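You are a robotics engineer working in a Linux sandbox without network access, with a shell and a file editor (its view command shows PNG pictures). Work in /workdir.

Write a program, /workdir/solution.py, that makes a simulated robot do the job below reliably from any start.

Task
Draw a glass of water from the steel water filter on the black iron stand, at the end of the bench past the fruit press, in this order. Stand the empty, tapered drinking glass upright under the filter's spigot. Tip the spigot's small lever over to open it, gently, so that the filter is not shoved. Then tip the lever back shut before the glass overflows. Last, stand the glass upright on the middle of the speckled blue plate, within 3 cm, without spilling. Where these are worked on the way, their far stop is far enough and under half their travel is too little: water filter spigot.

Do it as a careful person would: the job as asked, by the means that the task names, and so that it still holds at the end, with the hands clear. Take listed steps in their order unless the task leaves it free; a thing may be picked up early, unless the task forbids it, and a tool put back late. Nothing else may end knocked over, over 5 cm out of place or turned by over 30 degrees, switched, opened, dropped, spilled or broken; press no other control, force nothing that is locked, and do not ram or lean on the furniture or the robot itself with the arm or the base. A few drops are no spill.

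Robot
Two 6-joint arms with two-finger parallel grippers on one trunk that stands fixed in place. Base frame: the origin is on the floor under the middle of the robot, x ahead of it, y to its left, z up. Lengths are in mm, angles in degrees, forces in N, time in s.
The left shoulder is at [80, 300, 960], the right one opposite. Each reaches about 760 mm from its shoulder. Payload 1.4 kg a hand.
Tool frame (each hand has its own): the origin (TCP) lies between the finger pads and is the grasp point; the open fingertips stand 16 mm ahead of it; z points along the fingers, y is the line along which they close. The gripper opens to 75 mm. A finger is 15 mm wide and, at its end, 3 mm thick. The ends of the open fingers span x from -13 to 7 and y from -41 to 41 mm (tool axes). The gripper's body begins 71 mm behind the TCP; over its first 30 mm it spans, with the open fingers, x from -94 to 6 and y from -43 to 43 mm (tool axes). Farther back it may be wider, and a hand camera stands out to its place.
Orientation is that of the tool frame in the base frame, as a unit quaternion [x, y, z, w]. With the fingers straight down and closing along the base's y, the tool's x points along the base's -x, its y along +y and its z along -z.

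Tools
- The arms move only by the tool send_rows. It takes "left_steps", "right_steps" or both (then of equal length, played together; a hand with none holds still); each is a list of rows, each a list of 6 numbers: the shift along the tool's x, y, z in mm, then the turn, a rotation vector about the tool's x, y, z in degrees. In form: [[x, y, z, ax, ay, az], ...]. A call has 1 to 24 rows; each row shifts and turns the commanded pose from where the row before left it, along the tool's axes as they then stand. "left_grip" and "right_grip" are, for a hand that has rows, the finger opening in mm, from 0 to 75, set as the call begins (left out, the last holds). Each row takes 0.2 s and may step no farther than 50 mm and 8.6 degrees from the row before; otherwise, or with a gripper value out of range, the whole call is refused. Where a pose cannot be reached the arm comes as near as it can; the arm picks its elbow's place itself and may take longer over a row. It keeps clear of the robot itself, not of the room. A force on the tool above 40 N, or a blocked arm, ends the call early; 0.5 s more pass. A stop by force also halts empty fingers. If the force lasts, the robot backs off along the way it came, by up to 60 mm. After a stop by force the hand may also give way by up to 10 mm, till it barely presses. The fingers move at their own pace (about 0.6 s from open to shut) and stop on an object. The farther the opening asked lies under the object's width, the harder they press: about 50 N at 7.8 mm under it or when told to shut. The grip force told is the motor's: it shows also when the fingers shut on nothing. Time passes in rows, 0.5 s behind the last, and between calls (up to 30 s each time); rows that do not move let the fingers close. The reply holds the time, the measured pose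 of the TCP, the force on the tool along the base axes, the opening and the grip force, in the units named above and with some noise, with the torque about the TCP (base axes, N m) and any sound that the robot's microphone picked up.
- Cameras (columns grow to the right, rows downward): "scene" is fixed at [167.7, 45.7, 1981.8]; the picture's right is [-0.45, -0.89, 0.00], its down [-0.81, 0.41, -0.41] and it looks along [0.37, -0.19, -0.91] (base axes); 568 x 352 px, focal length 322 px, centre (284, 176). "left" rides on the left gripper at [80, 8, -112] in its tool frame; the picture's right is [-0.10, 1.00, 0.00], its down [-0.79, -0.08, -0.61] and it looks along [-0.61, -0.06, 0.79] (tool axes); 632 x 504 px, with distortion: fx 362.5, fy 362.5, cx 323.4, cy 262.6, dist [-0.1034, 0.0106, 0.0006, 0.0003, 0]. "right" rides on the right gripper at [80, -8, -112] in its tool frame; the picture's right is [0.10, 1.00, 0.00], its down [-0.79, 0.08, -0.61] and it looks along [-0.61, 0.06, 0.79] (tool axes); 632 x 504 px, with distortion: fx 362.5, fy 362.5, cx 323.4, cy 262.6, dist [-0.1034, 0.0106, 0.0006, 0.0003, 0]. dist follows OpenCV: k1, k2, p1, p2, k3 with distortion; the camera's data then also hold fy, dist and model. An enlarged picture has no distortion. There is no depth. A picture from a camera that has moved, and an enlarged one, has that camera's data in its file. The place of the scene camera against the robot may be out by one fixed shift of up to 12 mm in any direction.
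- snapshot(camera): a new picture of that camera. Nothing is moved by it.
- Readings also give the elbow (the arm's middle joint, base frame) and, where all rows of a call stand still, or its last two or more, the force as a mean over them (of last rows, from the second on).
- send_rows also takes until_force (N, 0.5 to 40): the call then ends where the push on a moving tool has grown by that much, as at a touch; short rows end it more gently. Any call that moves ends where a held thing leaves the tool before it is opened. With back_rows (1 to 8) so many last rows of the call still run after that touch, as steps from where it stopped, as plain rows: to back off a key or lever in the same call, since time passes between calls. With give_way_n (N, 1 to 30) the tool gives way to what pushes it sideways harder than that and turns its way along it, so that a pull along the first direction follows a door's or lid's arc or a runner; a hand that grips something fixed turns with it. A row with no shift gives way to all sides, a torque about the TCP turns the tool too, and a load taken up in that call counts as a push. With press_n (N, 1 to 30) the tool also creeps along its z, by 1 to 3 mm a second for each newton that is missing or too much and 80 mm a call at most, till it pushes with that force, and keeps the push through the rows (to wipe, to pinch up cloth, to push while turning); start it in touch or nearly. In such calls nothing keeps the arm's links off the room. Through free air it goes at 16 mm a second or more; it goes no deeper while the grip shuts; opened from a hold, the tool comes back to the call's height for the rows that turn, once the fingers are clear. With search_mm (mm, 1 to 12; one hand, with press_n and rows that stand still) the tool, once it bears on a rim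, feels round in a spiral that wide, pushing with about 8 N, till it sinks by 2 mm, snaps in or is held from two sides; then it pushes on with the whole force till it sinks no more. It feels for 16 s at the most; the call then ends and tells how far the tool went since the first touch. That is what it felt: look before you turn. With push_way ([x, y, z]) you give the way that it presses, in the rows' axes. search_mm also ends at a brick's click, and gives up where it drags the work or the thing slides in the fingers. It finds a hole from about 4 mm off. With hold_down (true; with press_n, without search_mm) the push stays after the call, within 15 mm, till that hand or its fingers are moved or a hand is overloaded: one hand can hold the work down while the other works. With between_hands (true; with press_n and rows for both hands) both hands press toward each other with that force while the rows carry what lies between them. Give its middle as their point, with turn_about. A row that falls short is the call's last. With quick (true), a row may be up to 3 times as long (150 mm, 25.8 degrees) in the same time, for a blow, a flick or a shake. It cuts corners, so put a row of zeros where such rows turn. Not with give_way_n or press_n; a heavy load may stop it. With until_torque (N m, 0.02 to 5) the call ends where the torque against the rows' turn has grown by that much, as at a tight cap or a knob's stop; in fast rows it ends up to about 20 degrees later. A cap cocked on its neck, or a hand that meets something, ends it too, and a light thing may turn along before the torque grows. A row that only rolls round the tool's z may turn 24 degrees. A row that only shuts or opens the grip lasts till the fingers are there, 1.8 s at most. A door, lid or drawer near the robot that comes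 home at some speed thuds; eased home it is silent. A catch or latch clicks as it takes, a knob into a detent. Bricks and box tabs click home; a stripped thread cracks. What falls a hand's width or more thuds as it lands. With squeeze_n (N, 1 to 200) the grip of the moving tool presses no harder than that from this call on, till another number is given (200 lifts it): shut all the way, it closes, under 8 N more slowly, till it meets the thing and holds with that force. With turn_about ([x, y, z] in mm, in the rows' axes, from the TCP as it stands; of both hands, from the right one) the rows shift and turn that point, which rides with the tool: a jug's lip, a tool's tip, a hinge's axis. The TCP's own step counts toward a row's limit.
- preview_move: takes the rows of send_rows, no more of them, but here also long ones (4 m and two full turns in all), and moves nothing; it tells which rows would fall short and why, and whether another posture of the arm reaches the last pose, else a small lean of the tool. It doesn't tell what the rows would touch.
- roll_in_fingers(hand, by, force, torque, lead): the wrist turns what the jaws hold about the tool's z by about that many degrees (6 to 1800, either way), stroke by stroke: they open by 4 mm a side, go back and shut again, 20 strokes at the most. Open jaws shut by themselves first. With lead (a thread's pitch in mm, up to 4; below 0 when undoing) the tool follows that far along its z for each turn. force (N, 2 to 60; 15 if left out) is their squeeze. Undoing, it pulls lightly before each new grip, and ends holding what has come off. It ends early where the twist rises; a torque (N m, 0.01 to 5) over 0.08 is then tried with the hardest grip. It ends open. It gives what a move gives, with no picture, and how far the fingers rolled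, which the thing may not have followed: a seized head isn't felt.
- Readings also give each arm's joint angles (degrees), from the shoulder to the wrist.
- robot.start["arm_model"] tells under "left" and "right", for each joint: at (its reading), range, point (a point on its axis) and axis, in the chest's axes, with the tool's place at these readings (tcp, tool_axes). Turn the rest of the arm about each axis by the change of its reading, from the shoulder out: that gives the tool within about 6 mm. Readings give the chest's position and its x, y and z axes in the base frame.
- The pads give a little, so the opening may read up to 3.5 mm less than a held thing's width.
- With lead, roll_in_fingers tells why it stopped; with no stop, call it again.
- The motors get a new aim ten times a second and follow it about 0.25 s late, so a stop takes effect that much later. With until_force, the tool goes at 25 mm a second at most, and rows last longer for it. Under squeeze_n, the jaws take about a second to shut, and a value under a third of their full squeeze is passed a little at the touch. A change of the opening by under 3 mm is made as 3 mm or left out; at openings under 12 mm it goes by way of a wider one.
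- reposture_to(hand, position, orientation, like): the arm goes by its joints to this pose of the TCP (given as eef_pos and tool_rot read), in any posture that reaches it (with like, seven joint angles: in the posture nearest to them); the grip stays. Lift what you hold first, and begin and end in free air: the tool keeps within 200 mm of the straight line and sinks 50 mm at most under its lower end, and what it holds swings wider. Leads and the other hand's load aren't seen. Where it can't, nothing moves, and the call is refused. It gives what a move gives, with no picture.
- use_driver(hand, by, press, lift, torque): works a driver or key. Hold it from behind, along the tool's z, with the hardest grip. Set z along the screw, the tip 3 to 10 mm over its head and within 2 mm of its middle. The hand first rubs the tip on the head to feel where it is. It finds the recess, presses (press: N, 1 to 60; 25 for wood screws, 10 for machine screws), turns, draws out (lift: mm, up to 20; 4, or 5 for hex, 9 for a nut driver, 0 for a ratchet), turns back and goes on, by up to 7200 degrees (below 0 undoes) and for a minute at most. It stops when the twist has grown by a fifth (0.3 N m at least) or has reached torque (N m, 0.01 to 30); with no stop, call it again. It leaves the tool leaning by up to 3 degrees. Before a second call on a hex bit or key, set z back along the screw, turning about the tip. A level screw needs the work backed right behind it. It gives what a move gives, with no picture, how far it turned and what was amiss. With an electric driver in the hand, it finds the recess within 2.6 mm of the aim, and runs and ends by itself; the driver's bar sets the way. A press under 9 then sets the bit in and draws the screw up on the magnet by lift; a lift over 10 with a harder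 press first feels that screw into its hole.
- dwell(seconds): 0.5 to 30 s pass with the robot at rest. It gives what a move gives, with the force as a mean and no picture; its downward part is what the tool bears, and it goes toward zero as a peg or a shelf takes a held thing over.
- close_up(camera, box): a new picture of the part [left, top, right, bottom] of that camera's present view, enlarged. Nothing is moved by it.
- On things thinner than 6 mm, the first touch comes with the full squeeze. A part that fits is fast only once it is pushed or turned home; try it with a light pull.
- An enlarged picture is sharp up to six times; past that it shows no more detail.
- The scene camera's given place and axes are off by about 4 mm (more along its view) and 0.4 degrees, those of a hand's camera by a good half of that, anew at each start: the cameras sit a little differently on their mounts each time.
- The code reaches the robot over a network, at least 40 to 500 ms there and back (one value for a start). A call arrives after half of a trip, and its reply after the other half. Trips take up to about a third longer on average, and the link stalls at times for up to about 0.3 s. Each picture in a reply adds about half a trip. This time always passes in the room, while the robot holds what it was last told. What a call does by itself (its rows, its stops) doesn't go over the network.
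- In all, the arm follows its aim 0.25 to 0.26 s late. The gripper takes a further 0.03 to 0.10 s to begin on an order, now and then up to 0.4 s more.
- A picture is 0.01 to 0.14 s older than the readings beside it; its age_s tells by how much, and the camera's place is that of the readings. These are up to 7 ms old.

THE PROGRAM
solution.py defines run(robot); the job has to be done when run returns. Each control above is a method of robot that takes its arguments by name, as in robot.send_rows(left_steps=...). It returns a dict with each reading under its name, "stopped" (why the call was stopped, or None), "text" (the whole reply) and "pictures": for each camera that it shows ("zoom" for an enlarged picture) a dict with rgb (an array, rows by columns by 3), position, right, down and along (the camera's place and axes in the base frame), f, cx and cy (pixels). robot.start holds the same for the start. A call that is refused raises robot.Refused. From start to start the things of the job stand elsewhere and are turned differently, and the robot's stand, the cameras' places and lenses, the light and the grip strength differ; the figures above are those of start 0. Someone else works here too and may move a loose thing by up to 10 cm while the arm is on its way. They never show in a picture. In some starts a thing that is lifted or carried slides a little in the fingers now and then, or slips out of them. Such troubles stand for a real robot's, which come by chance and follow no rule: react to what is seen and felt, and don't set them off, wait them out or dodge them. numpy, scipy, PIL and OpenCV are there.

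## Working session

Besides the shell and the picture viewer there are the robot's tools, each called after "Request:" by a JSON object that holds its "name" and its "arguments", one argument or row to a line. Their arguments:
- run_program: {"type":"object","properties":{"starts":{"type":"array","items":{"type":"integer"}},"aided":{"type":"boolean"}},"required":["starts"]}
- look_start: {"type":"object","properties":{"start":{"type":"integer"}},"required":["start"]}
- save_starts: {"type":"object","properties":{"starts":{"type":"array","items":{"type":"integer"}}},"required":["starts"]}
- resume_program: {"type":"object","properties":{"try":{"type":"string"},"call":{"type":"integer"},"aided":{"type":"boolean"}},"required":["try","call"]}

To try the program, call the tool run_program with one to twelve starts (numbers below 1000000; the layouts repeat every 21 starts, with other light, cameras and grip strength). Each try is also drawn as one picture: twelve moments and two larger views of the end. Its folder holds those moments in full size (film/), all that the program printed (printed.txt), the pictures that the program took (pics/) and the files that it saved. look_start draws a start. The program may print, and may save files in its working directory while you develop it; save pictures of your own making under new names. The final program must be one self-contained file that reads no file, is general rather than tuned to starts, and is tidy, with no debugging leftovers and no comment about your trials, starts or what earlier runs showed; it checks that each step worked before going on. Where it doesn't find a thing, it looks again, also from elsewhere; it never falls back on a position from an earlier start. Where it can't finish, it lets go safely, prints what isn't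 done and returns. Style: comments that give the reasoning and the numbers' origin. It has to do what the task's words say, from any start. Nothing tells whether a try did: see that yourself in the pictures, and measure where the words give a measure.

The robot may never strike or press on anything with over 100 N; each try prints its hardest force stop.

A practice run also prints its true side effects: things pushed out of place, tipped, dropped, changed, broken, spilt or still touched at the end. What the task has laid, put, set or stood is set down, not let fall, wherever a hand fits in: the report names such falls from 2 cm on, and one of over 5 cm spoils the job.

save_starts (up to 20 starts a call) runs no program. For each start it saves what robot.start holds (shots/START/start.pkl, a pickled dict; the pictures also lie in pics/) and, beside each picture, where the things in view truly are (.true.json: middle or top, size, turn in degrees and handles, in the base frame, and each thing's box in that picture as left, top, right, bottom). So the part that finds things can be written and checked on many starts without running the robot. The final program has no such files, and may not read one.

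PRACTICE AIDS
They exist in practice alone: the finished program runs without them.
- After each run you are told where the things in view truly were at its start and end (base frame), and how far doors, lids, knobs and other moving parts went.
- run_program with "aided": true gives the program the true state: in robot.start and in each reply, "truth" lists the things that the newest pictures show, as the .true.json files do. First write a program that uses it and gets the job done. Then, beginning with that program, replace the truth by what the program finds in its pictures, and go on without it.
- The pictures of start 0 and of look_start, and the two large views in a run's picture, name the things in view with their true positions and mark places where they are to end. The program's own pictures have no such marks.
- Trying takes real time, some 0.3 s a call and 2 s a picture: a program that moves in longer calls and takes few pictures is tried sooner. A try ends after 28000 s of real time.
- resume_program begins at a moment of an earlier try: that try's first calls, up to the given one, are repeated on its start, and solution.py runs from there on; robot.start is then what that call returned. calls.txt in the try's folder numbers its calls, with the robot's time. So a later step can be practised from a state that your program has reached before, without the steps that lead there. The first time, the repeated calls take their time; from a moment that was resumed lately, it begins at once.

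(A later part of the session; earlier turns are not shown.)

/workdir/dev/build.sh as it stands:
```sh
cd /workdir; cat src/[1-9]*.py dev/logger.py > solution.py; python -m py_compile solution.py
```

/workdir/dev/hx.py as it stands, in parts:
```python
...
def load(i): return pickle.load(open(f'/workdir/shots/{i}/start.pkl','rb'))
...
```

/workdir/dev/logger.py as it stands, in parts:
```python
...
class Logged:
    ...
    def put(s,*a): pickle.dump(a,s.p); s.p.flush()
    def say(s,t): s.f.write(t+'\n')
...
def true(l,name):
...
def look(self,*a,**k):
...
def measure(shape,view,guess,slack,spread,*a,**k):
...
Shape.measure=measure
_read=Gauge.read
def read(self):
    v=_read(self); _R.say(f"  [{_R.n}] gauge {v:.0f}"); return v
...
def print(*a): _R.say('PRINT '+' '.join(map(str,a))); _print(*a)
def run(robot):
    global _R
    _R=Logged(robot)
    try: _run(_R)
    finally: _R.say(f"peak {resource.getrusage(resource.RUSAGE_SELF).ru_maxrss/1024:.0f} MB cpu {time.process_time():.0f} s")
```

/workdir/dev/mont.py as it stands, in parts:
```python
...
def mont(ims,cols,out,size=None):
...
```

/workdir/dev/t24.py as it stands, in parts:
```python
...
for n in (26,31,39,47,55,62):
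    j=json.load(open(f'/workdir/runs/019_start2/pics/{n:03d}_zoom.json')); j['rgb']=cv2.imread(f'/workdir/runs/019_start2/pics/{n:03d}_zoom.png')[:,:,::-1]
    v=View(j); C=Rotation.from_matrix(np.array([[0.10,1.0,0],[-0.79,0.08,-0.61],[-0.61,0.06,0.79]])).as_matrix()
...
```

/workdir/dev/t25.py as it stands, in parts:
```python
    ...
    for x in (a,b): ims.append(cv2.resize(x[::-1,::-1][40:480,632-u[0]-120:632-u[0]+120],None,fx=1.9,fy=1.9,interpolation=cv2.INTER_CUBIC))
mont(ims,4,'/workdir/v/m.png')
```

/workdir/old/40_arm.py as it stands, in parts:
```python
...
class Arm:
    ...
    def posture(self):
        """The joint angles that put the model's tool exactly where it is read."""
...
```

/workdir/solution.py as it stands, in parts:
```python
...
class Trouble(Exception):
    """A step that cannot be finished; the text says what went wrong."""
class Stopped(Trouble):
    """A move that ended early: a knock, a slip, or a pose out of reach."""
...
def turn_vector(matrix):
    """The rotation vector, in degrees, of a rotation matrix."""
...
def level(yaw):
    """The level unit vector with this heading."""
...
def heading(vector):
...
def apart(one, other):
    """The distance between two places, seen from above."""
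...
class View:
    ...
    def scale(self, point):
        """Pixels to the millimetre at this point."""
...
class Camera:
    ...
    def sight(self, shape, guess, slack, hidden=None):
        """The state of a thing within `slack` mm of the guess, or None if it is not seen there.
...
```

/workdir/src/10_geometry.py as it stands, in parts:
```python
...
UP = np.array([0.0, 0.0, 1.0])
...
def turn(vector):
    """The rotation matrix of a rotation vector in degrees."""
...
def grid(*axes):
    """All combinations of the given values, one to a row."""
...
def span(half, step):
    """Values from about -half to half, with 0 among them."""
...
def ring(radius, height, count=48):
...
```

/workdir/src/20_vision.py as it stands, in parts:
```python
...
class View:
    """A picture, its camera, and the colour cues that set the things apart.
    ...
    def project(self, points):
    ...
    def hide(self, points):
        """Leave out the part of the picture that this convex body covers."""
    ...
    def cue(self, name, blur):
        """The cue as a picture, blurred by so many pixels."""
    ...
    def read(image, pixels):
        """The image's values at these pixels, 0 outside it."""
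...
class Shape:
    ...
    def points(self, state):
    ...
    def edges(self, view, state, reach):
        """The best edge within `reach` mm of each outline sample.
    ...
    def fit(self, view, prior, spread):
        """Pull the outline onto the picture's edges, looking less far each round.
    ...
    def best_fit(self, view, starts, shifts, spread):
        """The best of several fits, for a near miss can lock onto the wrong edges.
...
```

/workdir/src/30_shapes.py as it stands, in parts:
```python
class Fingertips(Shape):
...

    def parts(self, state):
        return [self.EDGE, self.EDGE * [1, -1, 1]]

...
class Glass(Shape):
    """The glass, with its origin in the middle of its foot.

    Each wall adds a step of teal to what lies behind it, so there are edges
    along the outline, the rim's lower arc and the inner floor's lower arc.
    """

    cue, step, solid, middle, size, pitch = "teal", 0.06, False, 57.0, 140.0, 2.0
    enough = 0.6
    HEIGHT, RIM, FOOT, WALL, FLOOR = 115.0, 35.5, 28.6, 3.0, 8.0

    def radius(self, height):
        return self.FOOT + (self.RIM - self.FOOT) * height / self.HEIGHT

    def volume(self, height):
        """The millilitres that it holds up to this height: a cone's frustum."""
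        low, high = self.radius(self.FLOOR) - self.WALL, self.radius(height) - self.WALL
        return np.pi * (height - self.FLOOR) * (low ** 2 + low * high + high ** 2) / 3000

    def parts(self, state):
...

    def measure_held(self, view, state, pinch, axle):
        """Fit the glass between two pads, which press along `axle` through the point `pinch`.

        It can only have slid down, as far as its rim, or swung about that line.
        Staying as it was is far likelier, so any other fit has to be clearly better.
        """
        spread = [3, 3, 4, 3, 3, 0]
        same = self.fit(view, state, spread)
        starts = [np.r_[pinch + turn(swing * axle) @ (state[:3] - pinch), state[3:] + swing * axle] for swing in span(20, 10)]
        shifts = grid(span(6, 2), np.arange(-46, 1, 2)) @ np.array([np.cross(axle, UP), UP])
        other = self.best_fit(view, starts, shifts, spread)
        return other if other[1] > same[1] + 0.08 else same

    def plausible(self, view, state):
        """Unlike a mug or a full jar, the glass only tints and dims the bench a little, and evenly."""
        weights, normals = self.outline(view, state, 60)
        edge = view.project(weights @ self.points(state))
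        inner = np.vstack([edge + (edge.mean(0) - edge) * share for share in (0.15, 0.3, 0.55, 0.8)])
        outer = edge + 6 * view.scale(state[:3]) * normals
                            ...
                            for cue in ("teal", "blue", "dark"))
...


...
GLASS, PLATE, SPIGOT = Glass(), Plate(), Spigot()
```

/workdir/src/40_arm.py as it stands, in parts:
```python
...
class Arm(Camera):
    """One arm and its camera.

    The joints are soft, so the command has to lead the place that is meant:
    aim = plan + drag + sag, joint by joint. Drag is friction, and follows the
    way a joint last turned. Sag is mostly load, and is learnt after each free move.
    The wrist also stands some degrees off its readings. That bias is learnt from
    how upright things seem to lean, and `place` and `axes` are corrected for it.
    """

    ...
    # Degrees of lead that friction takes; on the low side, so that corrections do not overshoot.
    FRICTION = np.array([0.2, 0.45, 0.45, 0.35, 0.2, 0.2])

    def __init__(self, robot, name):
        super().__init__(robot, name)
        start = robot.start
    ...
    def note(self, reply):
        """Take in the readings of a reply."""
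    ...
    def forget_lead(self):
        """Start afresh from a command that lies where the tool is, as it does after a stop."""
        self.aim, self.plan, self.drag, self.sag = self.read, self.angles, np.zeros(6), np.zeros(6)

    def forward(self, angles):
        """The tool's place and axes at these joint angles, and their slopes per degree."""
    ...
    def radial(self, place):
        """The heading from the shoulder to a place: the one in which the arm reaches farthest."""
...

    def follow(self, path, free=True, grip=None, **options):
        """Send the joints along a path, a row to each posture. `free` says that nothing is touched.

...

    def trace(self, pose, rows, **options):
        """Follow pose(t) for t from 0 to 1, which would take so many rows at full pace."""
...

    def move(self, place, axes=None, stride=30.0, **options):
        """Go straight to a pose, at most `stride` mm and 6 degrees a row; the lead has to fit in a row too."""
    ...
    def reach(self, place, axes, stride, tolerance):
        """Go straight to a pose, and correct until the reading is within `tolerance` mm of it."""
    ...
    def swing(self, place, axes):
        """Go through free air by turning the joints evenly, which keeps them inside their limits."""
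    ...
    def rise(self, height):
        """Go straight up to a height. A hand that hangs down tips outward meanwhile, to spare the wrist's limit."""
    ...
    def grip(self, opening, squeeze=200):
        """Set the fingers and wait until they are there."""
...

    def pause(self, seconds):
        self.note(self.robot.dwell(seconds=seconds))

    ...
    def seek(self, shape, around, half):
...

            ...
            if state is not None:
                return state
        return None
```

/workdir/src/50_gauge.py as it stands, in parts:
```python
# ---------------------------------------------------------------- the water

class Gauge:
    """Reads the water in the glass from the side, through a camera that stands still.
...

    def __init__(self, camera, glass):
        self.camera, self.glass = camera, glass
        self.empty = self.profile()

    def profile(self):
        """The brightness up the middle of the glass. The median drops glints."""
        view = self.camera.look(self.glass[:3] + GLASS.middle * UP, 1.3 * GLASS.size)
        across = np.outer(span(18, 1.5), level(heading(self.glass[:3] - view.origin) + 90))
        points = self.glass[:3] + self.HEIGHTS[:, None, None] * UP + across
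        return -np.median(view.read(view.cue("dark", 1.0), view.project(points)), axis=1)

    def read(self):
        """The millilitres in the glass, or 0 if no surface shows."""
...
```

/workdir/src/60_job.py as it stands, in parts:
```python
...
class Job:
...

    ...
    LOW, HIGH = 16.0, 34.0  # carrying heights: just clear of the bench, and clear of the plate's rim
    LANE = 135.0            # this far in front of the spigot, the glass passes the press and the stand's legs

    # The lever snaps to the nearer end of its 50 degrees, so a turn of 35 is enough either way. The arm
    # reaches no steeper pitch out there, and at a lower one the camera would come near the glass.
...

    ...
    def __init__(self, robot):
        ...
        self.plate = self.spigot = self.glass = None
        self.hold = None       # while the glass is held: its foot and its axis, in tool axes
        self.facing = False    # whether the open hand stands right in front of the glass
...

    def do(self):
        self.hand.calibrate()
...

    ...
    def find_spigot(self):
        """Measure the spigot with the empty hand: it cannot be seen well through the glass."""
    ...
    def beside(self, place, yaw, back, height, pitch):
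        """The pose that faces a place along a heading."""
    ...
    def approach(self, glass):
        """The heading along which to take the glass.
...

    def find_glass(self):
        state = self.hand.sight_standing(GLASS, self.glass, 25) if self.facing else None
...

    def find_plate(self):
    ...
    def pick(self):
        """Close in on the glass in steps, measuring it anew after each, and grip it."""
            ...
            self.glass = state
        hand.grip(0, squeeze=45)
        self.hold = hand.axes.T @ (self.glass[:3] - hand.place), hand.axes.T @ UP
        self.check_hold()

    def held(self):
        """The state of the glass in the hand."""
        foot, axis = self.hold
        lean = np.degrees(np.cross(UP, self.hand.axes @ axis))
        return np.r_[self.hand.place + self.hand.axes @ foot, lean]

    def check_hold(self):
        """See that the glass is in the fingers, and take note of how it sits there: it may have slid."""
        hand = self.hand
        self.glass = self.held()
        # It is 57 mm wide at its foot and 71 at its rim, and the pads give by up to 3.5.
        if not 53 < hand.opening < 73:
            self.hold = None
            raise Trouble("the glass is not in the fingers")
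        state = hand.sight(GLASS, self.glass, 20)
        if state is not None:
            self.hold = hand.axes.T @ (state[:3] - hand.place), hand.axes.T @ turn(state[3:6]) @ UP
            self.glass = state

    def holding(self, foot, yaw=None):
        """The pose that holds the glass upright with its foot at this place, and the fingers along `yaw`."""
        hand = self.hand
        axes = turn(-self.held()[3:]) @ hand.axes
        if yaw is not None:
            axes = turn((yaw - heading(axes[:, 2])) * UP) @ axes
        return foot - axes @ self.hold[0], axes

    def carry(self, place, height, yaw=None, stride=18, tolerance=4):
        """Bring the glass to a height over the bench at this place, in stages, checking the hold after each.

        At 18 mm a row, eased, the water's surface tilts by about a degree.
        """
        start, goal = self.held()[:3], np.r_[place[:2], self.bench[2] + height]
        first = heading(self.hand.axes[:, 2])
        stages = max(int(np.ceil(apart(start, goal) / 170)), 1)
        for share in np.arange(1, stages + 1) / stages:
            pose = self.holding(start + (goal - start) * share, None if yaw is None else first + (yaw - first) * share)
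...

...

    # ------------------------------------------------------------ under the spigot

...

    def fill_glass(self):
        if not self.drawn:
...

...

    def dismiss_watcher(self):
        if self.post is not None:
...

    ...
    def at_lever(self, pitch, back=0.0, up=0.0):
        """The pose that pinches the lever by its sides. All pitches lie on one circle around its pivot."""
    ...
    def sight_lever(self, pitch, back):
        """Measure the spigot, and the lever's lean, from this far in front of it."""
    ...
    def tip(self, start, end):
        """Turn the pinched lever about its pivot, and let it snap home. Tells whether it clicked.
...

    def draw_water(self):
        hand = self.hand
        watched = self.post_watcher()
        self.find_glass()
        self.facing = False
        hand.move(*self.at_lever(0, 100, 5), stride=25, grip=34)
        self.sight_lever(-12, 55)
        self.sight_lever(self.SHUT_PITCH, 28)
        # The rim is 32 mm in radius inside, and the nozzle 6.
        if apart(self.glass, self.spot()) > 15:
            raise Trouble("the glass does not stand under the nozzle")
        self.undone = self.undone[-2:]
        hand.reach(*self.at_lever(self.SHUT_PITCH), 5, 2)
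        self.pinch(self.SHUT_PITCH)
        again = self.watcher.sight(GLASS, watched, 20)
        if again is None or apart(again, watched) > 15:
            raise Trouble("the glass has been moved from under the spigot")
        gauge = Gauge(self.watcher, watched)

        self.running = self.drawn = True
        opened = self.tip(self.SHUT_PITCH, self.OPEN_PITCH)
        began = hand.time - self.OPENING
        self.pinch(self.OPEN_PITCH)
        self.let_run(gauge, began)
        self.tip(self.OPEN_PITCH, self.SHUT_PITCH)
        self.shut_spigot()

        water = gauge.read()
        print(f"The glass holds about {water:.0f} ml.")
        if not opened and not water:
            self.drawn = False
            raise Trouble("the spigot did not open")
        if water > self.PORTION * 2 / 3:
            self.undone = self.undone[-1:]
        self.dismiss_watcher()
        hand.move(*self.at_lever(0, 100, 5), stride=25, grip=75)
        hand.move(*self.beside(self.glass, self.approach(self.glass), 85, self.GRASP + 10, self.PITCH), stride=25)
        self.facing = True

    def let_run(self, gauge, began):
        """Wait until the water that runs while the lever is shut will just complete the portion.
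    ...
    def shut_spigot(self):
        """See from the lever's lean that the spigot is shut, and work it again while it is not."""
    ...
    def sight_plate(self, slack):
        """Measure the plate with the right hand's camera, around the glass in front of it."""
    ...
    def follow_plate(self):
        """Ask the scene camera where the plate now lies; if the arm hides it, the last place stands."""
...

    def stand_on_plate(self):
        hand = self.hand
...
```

```bash
cd /workdir/dev && cat > t27.py <<'E'
from hx import *
Glass.WALL=3.1
C=Rotation.from_matrix(np.array([[0.10,1.0,0],[-0.79,0.08,-0.61],[-0.61,0.06,0.79]])).as_matrix()
T={39:[551.4,-239,926.7,7.4,-3.4,0],47:[573.7,-411.8,926.7,5.6,-5.5,0],55:[670.8,-445.4,925.8,9,9,0],62:[665.4,-440,922.4,11.3,11.9,0]}
ref=None; ims=[]
for n in (31,39,47,55,62):
    j=json.load(open(f'/workdir/runs/019_start2/pics/{n:03d}_zoom.json')); j['rgb']=cv2.imread(f'/workdir/runs/019_start2/pics/{n:03d}_zoom.png')[:,:,::-1]
    v=View(j); axes=v.axes.T@C; place=v.origin-axes@[80,-8,-112]
    finger = np.array([[8, -0.5, 17], [-7, -0.5, 16], [-26, -0.5, -9], [-80, -0.5, -70], [8, -0.5, -70],[8, 4, 16], [8, 23, -56], [8, 23, -70]]) + [0, 35, 0]
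    for part in (finger,finger*[1,-1,1],grid((-20, 8), np.array([-23, 35]) - 35, (-61, -70)),grid((-94, 7), (-50, 50), (-70, -90))): v.hide(place+(part+[0,-4,0])@axes.T)
    if ref is None: st=np.array([527.2,-77.4,946.3,7.8,-1.9,0]); ref=axes.T@(st[:3]-place),axes.T@turn(st[3:6])@UP; continue
    g=np.r_[place+axes@ref[0],np.degrees(np.cross(UP,axes@ref[1]))]
    a,qa=GLASS.fit(v,np.array(T[n]),[5,5,5,5,5,0]); b,qb=GLASS.measure_held(v,g,place,axes[:,1])
    print(n,round(qa,2),(a-g)[:5],round(qb,2),(b-g)[:5])
    for st in (a,b):
        w,_,found,s=GLASS.edges(v,st,1.0)
        im=cv2.cvtColor(np.clip((v.cue('teal',0.7)+0.3)*500,0,255).astype('uint8'),cv2.COLOR_GRAY2BGR)
        for u,k in zip(v.project(w@GLASS.points(st)),s): cv2.circle(im,tuple(np.round(u).astype(int).tolist()),2,(0,255,0) if k>0.25 else (0,0,255),-1)
        ims.append(cv2.resize(im[::-1,::-1],(474,378),interpolation=cv2.INTER_AREA))
mont(ims,4,'/workdir/v/m.png')
E
python t27.py
```

```text
39 0.63 [  3.    8.6 -25.1   4.2   2.5] 0.48 [-0.8  2.3  1.4  4.3  0.3]
47 0.59 [  3.6   5.7 -26.    1.5   0.4] 0.5 [ 0.1  2.3  0.8  3.6 -2.3]
55 0.72 [-32.7  11.1 -27.1   3.8  16.1] 0.7 [-28.3  11.9 -19.1   7.9  19.4]
62 0.9 [-32.2  16.1 -24.1   7.9  17.4] 0.46 [ -5.1   2.3 -15.8   1.5   8.2]
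```

View /workdir/v/m.png

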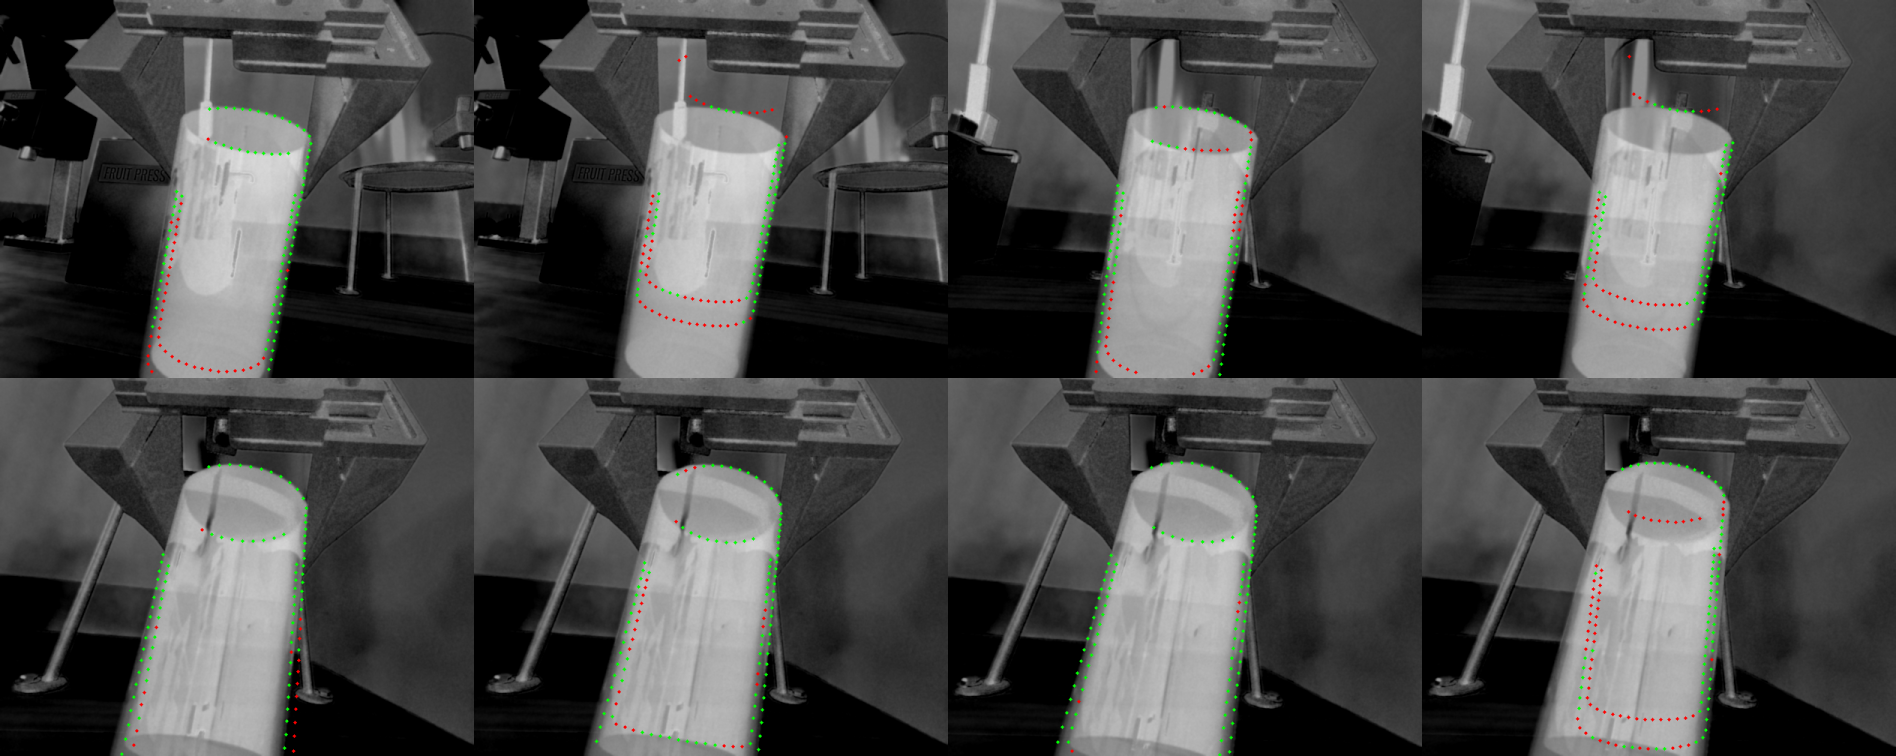

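```bash
cd /workdir && python - <<'E'
H='src/30_shapes.py'
s=open(H).read(); o=open('old/src_v2/30_shapes.py').read()
i=s.index('    def parts(self, state):\n        bore ='); j=s.index('    def measure_held')
a=o.index('    def parts(self, state):\n        return [np.vstack([ring(self.FOOT, 0)'); b=o.index('    def plausible')
s=s[:i]+o[a:b]+s[j:]
s=s.replace('''        shifts = grid(span(6, 2), np.arange(-46, 1, 2)) @ np.array([np.cross(axle, UP), UP])
        other = self.best_fit(view, starts, shifts, spread)
''','''        other = self.best_fit(view, starts, grid(span(6, 2), span(6, 2), np.arange(-46, 1, 2)), spread)
''')
open(H,'w').write(s)
E
cd dev; sed -i 's/^Glass.WALL=3.1//' t27.py; python t27.py; python t24.py 018_start5 020_start2 020_start17 | awk '{printf "%s | ", $0} END {print ""}' | sed 's/ (was [0-9.]*)//g; s/  */ /g'
```

```text
39 0.69 [  3.    8.6 -25.1   4.2   2.4] 0.89 [ -2.9   9.5 -28.3   4.    1.3]
47 0.61 [  3.6   5.5 -25.8   1.2   0.9] 0.94 [ -1.7   9.2 -28.4   4.3   1.3]
55 0.8 [-27.4  11.8 -20.9   7.2  18.1] 0.83 [-28.3  11.9 -19.    8.   19.5]
62 1.0 [-35.3  15.7 -24.    7.5  19.1] 0.84 [-30.4  12.5 -19.4   8.   20.1]
0 [-5.8 0.6 6.2]; 3 [-0.7 2.5 0.7]; 6 [-5.6 -0.2 8.2]; 9 [ 2.7 -0.8 0.4]; 12 [ 0.7 -0.5 2.3]; 15 [-1.6 0.2 1.1]; 18 [2.1 1.5 2. ]; | 018_start5 | 24: q 0.92 d [-0.1 0. 0.1 -0.1 -0. ] w 64.4 | 28: q 0.89 d [ 0.2 0. 0.1 -0. -0.1] w 64.4 | 32: q 0.94 d [ 0. 0.1 0.1 0. -0.1] w 64.1 | 35: q 0.97 d [-0.2 0.2 0.1 0.1 -0. ] w 64.1 | 37: q 0.99 d [ 0.2 0. 0. -0. -0.2] w 64.1 | 94: q 0.84 d [-0. 0. -0. 0. -0.] w 64.8 | 100: q 0.82 d [ 1. -0.3 -0.1 -0.2 -0.6] w 64.8 | 102: q 0.77 d [ 0.8 -0.2 -0.2 0. 0.1] w 64.8 | 104: q 0.82 d [ 0.9 1. -0.2 0.9 0. ] w 64.8 | 106: q 0.80 d [ 0.8 1.3 -0.3 0.7 0.2] w 64.8 | 109: q 0.80 d [-0.7 0.4 -0.3 -0.2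 1.3] w 64.8 | 113: q 0.68 d [-1.4 -0. -0.2 -0. 1.5] w 64.8 | 115: q 0.74 d [ 2.2 3.1 -0.3 1.9 -1.1] w 64.8 | 118: q 0.72 d [ 1.6 2.6 -1.2 0.6 0.8] w 64.8 | 121: q 0.63 d [ 0.6 2.2 -1.4 0.1 2.2] w 64.4 | 020_start2 | 20: q 0.90 d [-0. -0. -0. -0. 0.] w 67.1 | 24: q 0.94 d [ 0.5 0. -0. -0. -0.3] w 67.1 | 26: q 0.96 d [-0.2 -0.4 0. -0.3 -0. ] w 67.1 | 29: q 0.88 d [-2.1 -0.8 0.3 -0.4 0.9] w 67.1 | 31: q 0.99 d [-2.2 -3.4 0.6 -2.2 1.3] w 65.9 | 33: q 0.90 d [-2.6 -3.4 0.6 -2.2 1.4] w 65.9 | 80: q 0.77 d [-0. 0. 0. -0. 0.] w 67.1 | 86: q 0.80 d [ 4.1 -2.2 0.1 -1. -2.2] w 66.9 | 89: q 0.74 d [ 4. -1.9 0. -0.4 -2.6] w 66.9 | 91: q 0.75 d [ 3.9 0.1 -0. 0.6 -1.9] w 66.9 | 93: q 0.72 d [ 7.5 2.2 -2.6 -0. -0.4] w 66.9 | 95: q 0.71 d [ 5.5 1.9 -0.1 1.3 -3.1] w 66.9 | 99: q 0.72 d [ 3.9 2.2 0.1 1.6 -2.1] w 66.9 | 101: q 0.56 d [ 1.7 0.3 0.5 -0.5 0.4] w 65.2 | 104: q 0.65 d [10. 4.2 -1.4 -0.6 -3.2] w 65.2 | 107: q 0.60 d [10.9 5.1 -2.2 -1.1 -2.6] w 65.2 | 020_start17 | 21: q 0.94 d [-0.1 0. 0. 0. 0. ] w 66.7 | 24: q 0.86 d [-1.7 0.7 0.3 0.3 0.6] w 66.7 | 27: q 0.90 d [-1.7 0.2 0.3 0.2 0.5] w 66.7 | 30: q 0.96 d [-2.2 -0.2 0.3 0.1 0.7] w 66.7 | 32: q 0.99 d [-2.6 -0.1 0.4 0.1 0.9] w 66.7 | 34: q 0.97 d [-2.6 -0.1 0.4 0.1 0.9] w 66.7 | 85: q 0.85 d [-0. -0. -0. -0. 0.1] w 67.7 | 90: q 0.91 d [ 5.1 -0.9 -0.1 -0.3 -2.6] w 67.7 | 93: q 0.90 d [ 5.6 -0.9 -0.3 -0.4 -2.9] w 67.7 | 95: q 0.88 d [ 5.8 0.8 -0.5 0.4 -3. ] w 67.7 | 97: q 0.91 d [ 4.1 1.9 -0. 0.9 -2.3] w 67.7 | 99: q 0.89 d [ 3.1 1.5 0.2 0.7 -1.8] w 67.7 | 103: q 0.74 d [ 2.2 1.7 0.3 0.9 -1.3] w 67.7 | 105: q 0.75 d [ 1.5 2. 0.4 1.1 -1. ] w 67.7 | 108: q 0.76 d [ 1.7 2.2 0.4 1.3 -1. ] w 67.7 | 111: q 0.71 d [ 1.4 1.9 0.7 1. -1. ] w 67.7 | 26 0.75625 [ 0. 0.2 -0. 0.3 0. ] 0.3846902847290039 | 31 0.84375 [ 0.3 1.4 0.1 1.1 -0. ] 0.38691043853759766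 | 39 0.7711864406779662 [ -4. 9.2 -28.3 2.6 4.1] 0.39780092239379883 | 47 0.8275862068965517 [ 0.4 8.4 -28.4 3.6 0.3] 0.41341638565063477 | 55 0.8888888888888888 [-29.4 14.6 -25.1 6.8 15.4] 0.39094042778015137 | 62 0.9158878504672897 [-31.9 15.3 -24.7 7.2 16.9] 0.4006812572479248 | 
```

```bash
cd /workdir && python - <<'E'
def sub(path,old,new):
    s=open(path).read(); assert s.count(old)==1,(path,old,s.count(old)); open(path,'w').write(s.replace(old,new))
def between(path,a,b,new):
    s=open(path).read(); i=s.index(a); j=s.index(b,i) if b else len(s); open(path,'w').write(s[:i]+new+s[j:])
A='src/40_arm.py'
sub(A,'''    aim = plan + drag + sag, joint by joint. Drag is friction, and follows the
    way a joint last turned. Sag is mostly load, and is learnt after each free move.
''','''    aim = plan + drag + load + sag, joint by joint. Drag is friction, and follows
    the way a joint last turned. The load is the weight in the hand. Sag is the
    rest, and is learnt after each free move.
''')
sub(A,'''    FRICTION = np.array([0.2, 0.45, 0.45, 0.35, 0.2, 0.2])
''','''    FRICTION = np.array([0.2, 0.45, 0.45, 0.35, 0.2, 0.2])
    STIFFNESS = np.array([80, 80, 80, 10, 10, 10])  # N m per radian, from how far the joints give under a load
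    MOST_SAG = 1.5  # degrees; an arm that lags by more is held up by something, and must not push on
''')
sub(A,'''        self.aim, self.plan, self.drag, self.sag = self.read, self.angles, np.zeros(6), np.zeros(6)
''','''        self.aim, self.drag, self.sag = self.read, np.zeros(6), np.zeros(6)
        self.relax()

    def relax(self):
        """Mean to stay where the tool is, with nothing to bear."""
        self.plan, self.load = self.angles, 0.0
''')
between(A,'    def follow(self','    def trace(self','''    def follow(self, path, free=True, grip=None, load=None, **options):
        """Send the joints along a path, a row to each posture. `free` says that nothing is touched.

        A new `load` (N) is taken up evenly on the way. Raises Stopped if the call ends early.
        """
        rows = []
        for angles, self.load in zip(path, np.linspace(self.load, self.load if load is None else load, len(path) + 1)[1:]):
            self.drag = np.clip(self.drag + 4 * (angles - self.plan), -self.FRICTION, self.FRICTION)
            levers = np.degrees(self.forward(angles)[2][2]) / 1000
            lead = self.drag + self.sag + np.degrees(self.load * levers / self.STIFFNESS)
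            (place, axes), (goal, goal_axes, _) = self.aim, self.forward(angles + lead - self.bias)
            row = np.r_[axes.T @ (goal - place), turn_vector(axes.T @ goal_axes)]
            # A row may have 50 mm and 8.6 degrees; the next one makes up for what is cut off.
            row /= max(1, np.linalg.norm(row[:3]) / 49, np.linalg.norm(row[3:]) / 8.5)
            self.plan, self.aim = angles, (place + axes @ row[:3], axes @ turn(row[3:]))
            rows.append(row.tolist())
        if grip is not None:
            options[self.name + "_grip"] = float(grip)
        reply = self.robot.send_rows(**{self.name + "_steps": rows}, **options)
        self.note(reply)
        if reply["stopped"] or "out of reach" in reply["text"]:
            self.forget_lead()
            raise Stopped(reply["stopped"] or "a pose is out of reach")
        if free:
            self.sag = np.clip(self.sag + self.plan - self.angles, -self.MOST_SAG, self.MOST_SAG)
            self.plan = self.angles

''')
sub(A,'''    def pause(self, seconds):''','''    def bear(self, load):
        """Take up a weight (N) on the spot, or hand it over to what lies under it."""
        if abs(load - self.load) > 0.01:
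            self.follow([self.plan] * 5, free=False, load=load)

    def pause(self, seconds):''')
sub(A,'''# ---------------------------------------------------------------- the water''' if False else '''                return state
        return None
''','''                return state
        return None


class Hold:
    """How the glass sits in the fingers: its axis runs through a point between the pads."""

    def __init__(self, hand, glass):
        self.hand, self.opening = hand, hand.opening
        self.height = hand.place[2] - glass[2]  # of that point over the glass's foot
        self.point = hand.axes.T @ (glass[:3] + self.height * UP - hand.place)
        self.axis = hand.axes.T @ UP
        self.first = self.height, self.axis

    def glass(self):
        """The glass's state, wherever the hand now is."""
        hand = self.hand
        lean = np.degrees(np.cross(UP, hand.axes @ self.axis))
        return np.r_[hand.place + hand.axes @ (self.point - self.height * self.axis), lean]

    def pose(self, foot, twist=0.0):
        """The pose that holds the glass upright with its foot at this place, turned by `twist` degrees."""
        axes = turn(twist * UP) @ turn(-self.glass()[3:]) @ self.hand.axes
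        return foot - axes @ (self.point - self.height * self.axis), axes

    def check(self):
        """Take note of how the glass sits now. Tells whether it is in the fingers at all."""
        hand = self.hand
        # It is 57 mm wide at its foot and 71 at its rim, and the pads give by up to 3.5.
        if not 53 < hand.opening < 73:
            return False
        pinch = hand.place + hand.axes @ self.point
        state, share = GLASS.measure_held(hand.look(), self.glass(), pinch, hand.axes[:, 1])
        if share >= GLASS.enough:
            # The picture tells its depth poorly, but the pads fix that.
            axis = turn(state[3:6]) @ UP
            self.height, self.axis = (pinch - state[:3]) @ axis, hand.axes.T @ axis
            self.point[1] = (state[:3] + self.height * axis - hand.place) @ hand.axes[:, 1]
        elif hand.opening > self.opening + 0.7:
            # Unseen, a slide still shows: the taper wedges the fingers apart.
            self.height += (hand.opening - self.opening) * GLASS.HEIGHT / (2 * (GLASS.RIM - GLASS.FOOT))
        self.opening = hand.opening
        return True

    def slid(self):
        """Whether it has moved in the fingers by 8 mm or 8 degrees, which is more than the pads give."""
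        height, axis = self.first
        return self.height - height > 8 or self.axis @ axis < np.cos(np.radians(8))
''')
H='src/30_shapes.py'
sub(H,'''    HEIGHT, RIM, FOOT, WALL, FLOOR = 115.0, 35.5, 28.6, 3.0, 8.0
''','''    HEIGHT, RIM, FOOT, WALL, FLOOR = 115.0, 35.5, 28.6, 3.0, 8.0
    WEIGHT = 2.0  # N: these sizes make 80 ml of glass, at 2.5 g each
''')
G='src/50_gauge.py'
between(G,'    def __init__(self, camera, glass):','    def read(self):','''    def __init__(self, camera, glass):
        self.camera, self.glass = camera, glass
        self.empty = self.profile()

    def profile(self):
        """The brightness up the middle of the glass. The median drops glints."""
        view = self.camera.look(self.glass[:3] + GLASS.middle * UP, 1.3 * GLASS.size)
        across = np.outer(span(18, 1.5), level(heading(self.glass[:3] - view.origin) + 90))
        points = self.glass[:3] + (self.HEIGHTS[:, None, None] * UP + across) @ turn(self.glass[3:6]).T
        return -np.median(view.read(view.cue("dark", 1.0), view.project(points)), axis=1)

''')
J='src/60_job.py'
sub(J,'''    LANE = 135.0            # this far in front of the spigot, the glass passes the press and the stand's legs
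''','''    LANE = 135.0            # this far in front of the spigot, the glass passes the press and the stand's legs
    STAGE = 80.0            # the hold is checked this often; a glass that drags its foot so far leans by under 10 degrees
''')
between(J,'        self.hold = None       # while','    def do(self):','''        self.hold = None       # a Hold, while the glass is held
        self.facing = False    # whether the open hand stands right in front of the glass
        self.post = None       # the pose to which the watcher returns
        self.running = False   # whether the spigot may be open
        self.water = 0.0       # the millilitres that have been drawn
        self.undone = ["stand the glass under the spigot", "draw the water", "stand the glass on the plate"]

''')
between(J,'''        hand.grip(0, squeeze=45)''','    # ------------------------------------------------------------ under the spigot','''        hand.grip(0, squeeze=45)
        self.hold = Hold(hand, self.glass)
        self.check_hold()

    def check_hold(self):
        """See that the glass is in the fingers, and where: it may have slid."""
        hand, held = self.hand, self.hold.check()
        self.glass = self.hold.glass()
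        if not held:
            # Fingers that have ridden up off the glass must not open inside its rim.
            self.hold = None
            hand.relax()
            hand.move(hand.place + 15 * UP, stride=8)
            raise Trouble("the glass is not in the fingers")

    def carry(self, place, height, yaw=None, stride=18, firm=True):
        """Bring the glass to a height over the bench at this place, with the fingers along `yaw`.

        At 18 mm a row, eased, the water's surface tilts by about a degree. `firm` asks for a new
        grip after a slide; without it, the glass is lifted again as it now sits.
        """
        hand, hold, goal = self.hand, self.hold, np.r_[place[:2], self.bench[2] + height]
        hand.bear(GLASS.WEIGHT + 0.0098 * self.water)
        for _ in range(16):
            foot = hold.glass()[:3]
            lifting = foot[2] < goal[2] - 10
            share = 0 if lifting else 1 / max(np.ceil(apart(foot, goal) / self.STAGE), 1)
            twist = 0 if yaw is None else share * (yaw - heading(hand.axes[:, 2]))
            pose = hold.pose(np.r_[(foot + share * (goal - foot))[:2], goal[2]], twist)
            hand.reach(*pose, 8 if lifting else stride, 3.5 if share == 1 else 6)
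            self.check_hold()
            if firm and hold.slid():
                raise Trouble("the glass has slid in the fingers")
            if np.linalg.norm(self.glass[:3] - goal) < 7:
                return
        raise Trouble("the glass does not get to where it is carried")

    def set_down(self, place, height=0.0):
        """Lower the glass onto a top at this height over the bench, and let it go.

        Friction swamps the force readings, but the soft joints tell instead: once the arm stops
        bearing the weight, a glass that does not stand yet sinks on, by 15 mm or more.
        """
        hand, hold = self.hand, self.hold
        self.carry(place, height + 8, stride=8, firm=False)
        foot = np.r_[place[:2], self.bench[2] + height]
        for _ in range(4):
            hand.move(*hold.pose(foot), stride=4, free=False)
            hand.bear(0)
            self.glass = hold.glass()
            if self.glass[2] > foot[2] - 4:
                break
            foot[2] = self.glass[2] - 2
        self.let_go()

    def put_down(self):
        """Stand a glass that is still held where it is; near the plate's rim, inside or outside of that."""
        if self.hold is None:
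            return
        self.hand.pause(1)  # fingers that have lost it take a moment to shut
        self.check_hold()
        place, height = self.glass[:3], 0.0
        off = np.inf if self.plate is None else apart(place, self.plate)
        if off < self.AROUND_PLATE:
            inside = off < PLATE.RADIUS - GLASS.FOOT
            place = self.plate[:3] + (0 if inside else (place - self.plate[:3]) * self.AROUND_PLATE / off)
            height = PLATE.WELL if inside else 0.0
            self.carry(place, self.HIGH, firm=False)
        self.set_down(place, height)

    def let_go(self):
        """Open the hand and draw it straight back, until the fingertips are 3 cm from a glass that was in it."""
        hand, self.hold = self.hand, None
        hand.relax()
        hand.grip(75)
        if hand.axes[2, 2] > -0.7:  # a steeper hand is above everything
            hand.move(hand.place - 75 * level(heading(hand.axes[:, 2])), stride=12)

''')
sub(J,'''    STAGE = 80.0 ''','''    AROUND_PLATE = 170.0    # this far from the plate's middle, the glass's foot is 3 cm clear of the rim
    STAGE = 80.0 ''')
between(J,'    def fill_glass(self):','    def dismiss_watcher(self):','''    def in_lane(self, place):
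        """A place, drawn back to the lane if it lies farther out."""
        front = level(self.spigot[5])
        return place[:3] - front * max((place[:3] - self.spot()) @ front + self.LANE, 0)

    def lane_end(self):
        """The place from which the glass goes in under the spigot."""
        return self.spot() - self.LANE * level(self.hand.radial(self.spigot))

    def fill_glass(self):
        if not self.water:
            self.find_spigot()
            self.find_glass()
            if apart(self.glass, self.spot()) > 12:
                self.stand_under_spigot()
            self.draw_water()

    def stand_under_spigot(self):
        self.pick()
        yaw, spot = self.hand.radial(self.spigot), self.spot()
        if apart(self.glass, spot) > 60:
            near_plate = self.plate is not None and min(
                apart(self.plate, place) for place in (self.glass, self.in_lane(self.glass))) < self.AROUND_PLATE
            height = self.HIGH if near_plate else self.LOW
            self.carry(self.in_lane(self.glass), height)
            self.carry(self.lane_end(), height, yaw)
            self.carry(self.glass, self.LOW)
        self.carry(spot, self.LOW, yaw, stride=12)
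        self.set_down(spot)

    def post_watcher(self):
        """Put the left hand where it sees the glass from the side, past the press and under the right arm.

        Gives the glass's state as that hand sees it.
        """
        watcher = self.watcher
        watcher.rise(self.bench[2] + self.CLEAR)
        self.post = self.post or (watcher.place, watcher.axes)
        for yaw in self.spigot[5] + np.array([-58, -66]):
            place, axes = self.beside(self.spot(), yaw, 560, self.CLEAR, 35)
            watcher.swing(place, axes)
            watcher.move(place - 55 * UP)
            # A wrist that is 6 degrees off puts things 8 cm off at this range.
            state = watcher.sight(GLASS, np.r_[self.glass[:3], 0, 0, 0], 90)
            state = None if state is None else watcher.sight(GLASS, state, 30)
            if state is not None:
                return state
            watcher.move(place)
        raise Trouble("the left hand does not see the glass under the spigot")

    def stays(self, watched):
        """Whether the watcher still sees the glass's rim within 7 mm of where it was."""
        state, view = self.watcher.sight(GLASS, watched, 20), self.watcher.view()
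        if state is None:
            return False
        rims = view.project([seen[:3] + turn(seen[3:6]) @ (GLASS.HEIGHT * UP) for seen in (state, watched)])
        return apart(*rims) < 7 * view.scale(watched[:3])

''')
between(J,'    def draw_water(self):','    def let_run(self','''    def draw_water(self):
        hand = self.hand
        self.face_glass()
        watched = self.post_watcher()
        self.find_glass()
        self.facing = False
        hand.move(*self.at_lever(0, 100, 5), stride=25, grip=34)
        self.sight_lever(-12, 55)
        self.sight_lever(self.SHUT_PITCH, 28)
        # The rim is 32 mm in radius inside, and the nozzle 6.
        if apart(self.glass, self.spot()) > 15:
            raise Trouble("the glass does not stand under the nozzle")
        self.undone = self.undone[-2:]
        hand.reach(*self.at_lever(self.SHUT_PITCH), 5, 2)
        self.pinch(self.SHUT_PITCH)
        if not self.stays(watched):
            raise Trouble("the glass has been moved from under the spigot")
        gauge = Gauge(self.watcher, watched)

        self.running, self.water = True, self.PORTION
        opened = self.tip(self.SHUT_PITCH, self.OPEN_PITCH)
        began = hand.time - self.OPENING
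        self.pinch(self.OPEN_PITCH)
        self.let_run(gauge, began)
        self.tip(self.OPEN_PITCH, self.SHUT_PITCH)
        self.shut_spigot()

        water = gauge.read()
        print(f"The glass holds about {water:.0f} ml.")
        if water or not opened:
            self.water = water
        if not self.water:
            raise Trouble("the spigot did not open")
        if water > self.PORTION * 2 / 3:
            self.undone = self.undone[-1:]
        self.dismiss_watcher()
        hand.move(*self.at_lever(0, 100, 5), stride=25, grip=75)
        self.face_glass()

''')
sub(J,'''    def find_glass(self):''','''    def face_glass(self):
        """Stand off from the glass, far enough to see all of it and to leave the watcher's view free."""
        self.hand.move(*self.beside(self.glass, self.approach(self.glass), 115, 95, self.PITCH), stride=20)
        self.facing = True

    def find_glass(self):''')
between(J,'    def stand_on_plate(self):','def run(robot):','''    def on_plate(self):
        """Whether the standing glass is seen on the plate's middle."""
        if apart(self.glass, self.plate) > PLATE.RADIUS or not self.sight_plate(40):
            return False
        print(f"The glass stands {apart(self.glass, self.plate):.0f} mm from the plate's middle.")
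        # The task allows 30 mm; the rest is kept for the error of this measure.
        return apart(self.glass, self.plate) < 20

    def stand_on_plate(self):
        self.find_plate()
        self.find_glass()
        if not self.on_plate():
            self.pick()
            self.carry_to_plate()
            self.face_glass()
            self.find_glass()
            if not self.on_plate():
                raise Trouble("the glass is not seen on the plate's middle")
        self.undone = self.undone[:-1]

    def carry_to_plate(self):
        hand = self.hand
        if apart(self.glass, self.spot()) < self.LANE - 15:
            self.carry(self.lane_end(), self.LOW, stride=12)
        # Stay low for as long as a plate that is moved by 10 cm cannot come in the way.
        way, near = apart(self.glass, self.plate), self.AROUND_PLATE + 90
        if way > near + 30:
            place = self.in_lane(self.plate[:3] + (self.glass - self.plate)[:3] * near / way)
            self.carry(place, self.LOW, hand.radial(place))
        for _ in range(4):
            self.follow_plate()
            yaw = hand.radial(self.plate)
            # From 7 cm short of the middle, the camera sees two thirds of the rim.
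            self.carry(self.plate[:3] - 70 * level(yaw), self.HIGH, yaw, firm=False)
            if self.sight_plate(45):
                break
        else:
            raise Trouble("the hand does not see the plate")
        self.bench[2] = self.plate[2]
        self.carry(self.plate[:3] - 30 * level(yaw), self.HIGH, stride=10, firm=False)
        if not self.sight_plate(15):
            raise Trouble("the plate is no longer where the hand was going")
        self.set_down(self.plate[:3] - 6 * level(yaw), PLATE.WELL)


''')
L='dev/logger.py'
sub(L,'_read=Gauge.read','''_held=Glass.measure_held
def held(shape,view,state,pinch,axle):
    st,q=_held(shape,view,state,pinch,axle); t=true(_R.last,'drinking glass'); tr=''
    if t: tr=f"err {np.round(st[:3]-np.r_[t['centre'][:2],t['foot_top_z'][0]]).astype(int)}"
    _R.say(f"  [{_R.n}] held d {np.round(st[:5]-state[:5]).astype(int)} q {q:.2f} {tr}")
    _R.put('fit',_R.n,'Glass',st,q,np.array(state),0,None,np.packbits(view.clear>0.5))
    return st,q
Glass.measure_held=held
_read=Gauge.read''')
E
sh dev/build.sh; python -c "import ast;ast.parse(open('/workdir/solution.py').read())"; python -m pyflakes solution.py 2>/dev/null | head
```

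```text
(no output)
```

Request:
{"name": "run_program", "arguments": {
  "starts": [2,4,0],
  "aided": true
}}

```text
start 2: the program ran to its end; ended at 377 s after 222 calls; force stops 0; side effects: none; picture: runs/021_start2/film.png
truly, at the start (base frame, mm): drinking glass middle [532.0, -91.0, 968.0], turned 146.0 degrees; spot under the filter spigot top [685.0, -450.0, 910.0], turned -90.0 degrees; dinner plate middle [493.0, 119.0, 921.0], turned -87.0 degrees; coffee bean jar middle [500.0, 350.0, 960.0], turned 90.0 degrees; mug middle [471.0, 540.0, 954.0], turned 180.0 degrees; mug middle [610.0, 469.0, 954.0], turned 90.0 degrees; fifth bench cabinet drawer middle [644.0, -230.0, 755.0], slid to 0.0 (shut 0.0, open 410.0); fourth bench cabinet top drawer middle [644.0, 510.0, 755.0], slid to 0.0 (shut 0.0, open 410.0); dent corn jar middle [500.0, 680.0, 960.0], turned 90.0 degrees; coffee mill crank middle [675.0, 150.0, 1073.0], turned to 0.0 degrees (shut 0.0, open 360.0)
truly, at the end (base frame, mm): drinking glass middle [486.0, 110.0, 973.0], turned 156.0 degrees; spot under the filter spigot top [685.0, -450.0, 910.0], turned -90.0 degrees; dinner plate middle [493.0, 119.0, 921.0], turned -87.0 degrees; coffee bean jar middle [500.0, 350.0, 960.0], turned 90.0 degrees; coffee mill crank middle [675.0, 150.0, 1073.0], turned to 0.0 degrees (shut 0.0, open 360.0); mug middle [471.0, 540.0, 954.0], turned 180.0 degrees; mug middle [610.0, 469.0, 954.0], turned 90.0 degrees; grain mill crank middle [687.0, 480.0, 1091.0], turned to 0.0 degrees (shut 0.0, open 360.0); fifth bench cabinet drawer middle [644.0, -230.0, 755.0], slid to 0.0 (shut 0.0, open 410.0)
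truly, parts that move: fifth bench cabinet drawer slides from 0 (shut) to 410 (open) mm: 0 at the start, 0 to 0 on the way, 0 at the end; fourth bench cabinet top drawer slides from 0 (shut) to 410 (open) mm: 0 at the start, 0 to 0 on the way, 0 at the end; coffee mill crank turns from 0 (shut) to 360 (open) degrees: 0 at the start, 0 to 0 on the way, 0 at the end; water filter spigot turns from 0 (shut) to 50 (open) degrees: -0 at the start, -0 to -0 on the way, 0 at the end; fruit press lever turns from 0 (shut) to 75 (open) degrees: 0 at the start, 0 to 0 on the way, 0 at the end; grain mill crank turns from 0 (shut) to 360 (open) degrees: 0 at the start, 0 to 0 on the way, 0 at the end
Trouble: the glass has slid in the fingers
Trouble: the glass has slid in the fingers
The glass holds about 201 ml.
Trouble: the plate is no longer where the hand was going
The glass stands 13 mm from the plate's middle.

start 4: the program ran to its end; ended at 238 s after 165 calls; force stops 0; side effects: none; picture: runs/021_start4/film.png
truly, at the start (base frame, mm): drinking glass middle [586.0, -147.0, 968.0], turned -126.0 degrees; spot under the filter spigot top [685.0, -450.0, 910.0], turned -90.0 degrees; dinner plate middle [594.0, 163.0, 921.0], turned -13.0 degrees; coffee bean jar middle [500.0, 384.0, 960.0], turned 90.0 degrees; mug middle [471.0, 574.0, 954.0], turned 180.0 degrees; mug middle [610.0, 503.0, 954.0], turned 90.0 degrees; fifth bench cabinet drawer middle [644.0, -230.0, 755.0], slid to 0.0 (shut 0.0, open 410.0); fourth bench cabinet top drawer middle [644.0, 510.0, 755.0], slid to 0.0 (shut 0.0, open 410.0); coffee mill crank middle [675.0, 150.0, 1073.0], turned to 0.0 degrees (shut 0.0, open 360.0)
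truly, at the end (base frame, mm): drinking glass middle [600.0, 177.0, 973.0], turned -104.0 degrees; spot under the filter spigot top [685.0, -450.0, 910.0], turned -90.0 degrees; dinner plate middle [594.0, 163.0, 921.0], turned -13.0 degrees; coffee mill crank middle [675.0, 150.0, 1073.0], turned to 0.0 degrees (shut 0.0, open 360.0); coffee bean jar middle [500.0, 384.0, 960.0], turned 90.0 degrees; mug middle [471.0, 574.0, 954.0], turned 180.0 degrees; mug middle [610.0, 503.0, 954.0], turned 90.0 degrees; grain mill crank middle [687.0, 480.0, 1091.0], turned to 0.0 degrees (shut 0.0, open 360.0); crab apple middle [930.0, 250.0, 930.0], turned 90.0 degrees; crab apple middle [930.0, 310.0, 930.0], turned 90.0 degrees; fifth bench cabinet drawer middle [644.0, -230.0, 755.0], slid to 0.0 (shut 0.0, open 410.0)
truly, parts that move: fifth bench cabinet drawer slides from 0 (shut) to 410 (open) mm: 0 at the start, 0 to 0 on the way, 0 at the end; fourth bench cabinet top drawer slides from 0 (shut) to 410 (open) mm: 0 at the start, 0 to 0 on the way, 0 at the end; coffee mill crank turns from 0 (shut) to 360 (open) degrees: 0 at the start, 0 to 0 on the way, 0 at the end; water filter spigot turns from 0 (shut) to 50 (open) degrees: -0 at the start, -0 to -0 on the way, 0 at the end; baseboard heater thermostat dial turns from 0 (shut) to 240 (open) degrees: 0 at the start, 0 to 0 on the way, 0 at the end; fruit press lever turns from 0 (shut) to 75 (open) degrees: 0 at the start, 0 to 0 on the way, 0 at the end; grain mill crank turns from 0 (shut) to 360 (open) degrees: 0 at the start, 0 to 0 on the way, 0 at the end
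The glass holds about 201 ml.
Trouble: the glass has slid in the fingers
Trouble: the plate is no longer where the hand was going
Trouble in getting clear: stopped in row 5 (right hand): the arm was blocked (hand on something outside); the commanded pose is now the measured one
The glass stands 19 mm from the plate's middle.

start 0: the program ran to its end; ended at 188 s after 136 calls; force stops 0; side effects: none; picture: runs/021_start0/film.png
truly, at the start (base frame, mm): drinking glass middle [553.0, -144.0, 968.0], turned -28.0 degrees; spot under the filter spigot top [685.0, -450.0, 910.0], turned -90.0 degrees; dinner plate middle [520.0, 86.0, 921.0], turned 23.0 degrees; coffee bean jar middle [500.0, 341.0, 960.0], turned 90.0 degrees; mug middle [471.0, 531.0, 954.0], turned 180.0 degrees; mug middle [610.0, 460.0, 954.0], turned 90.0 degrees; fifth bench cabinet drawer middle [644.0, -230.0, 755.0], slid to 0.0 (shut 0.0, open 410.0); fourth bench cabinet top drawer middle [644.0, 510.0, 755.0], slid to 0.0 (shut 0.0, open 410.0); dent corn jar middle [500.0, 671.0, 960.0], turned 90.0 degrees; coffee mill crank middle [675.0, 150.0, 1073.0], turned to 0.0 degrees (shut 0.0, open 360.0)
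truly, at the end (base frame, mm): drinking glass middle [527.0, 89.0, 973.0], turned 2.0 degrees; spot under the filter spigot top [685.0, -450.0, 910.0], turned -90.0 degrees; dinner plate middle [520.0, 86.0, 921.0], turned 22.0 degrees; coffee bean jar middle [500.0, 341.0, 960.0], turned 90.0 degrees; coffee mill crank middle [675.0, 150.0, 1073.0], turned to 0.0 degrees (shut 0.0, open 360.0); mug middle [471.0, 531.0, 954.0], turned 180.0 degrees; mug middle [610.0, 460.0, 954.0], turned 90.0 degrees; fifth bench cabinet drawer middle [644.0, -230.0, 755.0], slid to 0.0 (shut 0.0, open 410.0); grain mill crank middle [687.0, 480.0, 1091.0], turned to 0.0 degrees (shut 0.0, open 360.0); dent corn jar middle [500.0, 671.0, 960.0], turned 90.0 degrees
truly, parts that move: fifth bench cabinet drawer slides from 0 (shut) to 410 (open) mm: 0 at the start, 0 to 0 on the way, 0 at the end; fourth bench cabinet top drawer slides from 0 (shut) to 410 (open) mm: 0 at the start, 0 to 0 on the way, 0 at the end; coffee mill crank turns from 0 (shut) to 360 (open) degrees: 0 at the start, 0 to 0 on the way, 0 at the end; water filter spigot turns from 0 (shut) to 50 (open) degrees: -0 at the start, -0 to -0 on the way, 0 at the end; baseboard heater thermostat dial turns from 0 (shut) to 240 (open) degrees: 0 at the start, 0 to 0 on the way, 0 at the end; fruit press lever turns from 0 (shut) to 75 (open) degrees: 0 at the start, 0 to 0 on the way, 0 at the end; grain mill crank turns from 0 (shut) to 360 (open) degrees: 0 at the start, 0 to 0 on the way, 0 at the end
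The glass holds about 213 ml.
Trouble: the plate is no longer where the hand was going
The glass stands 13 mm from the plate's middle.
```

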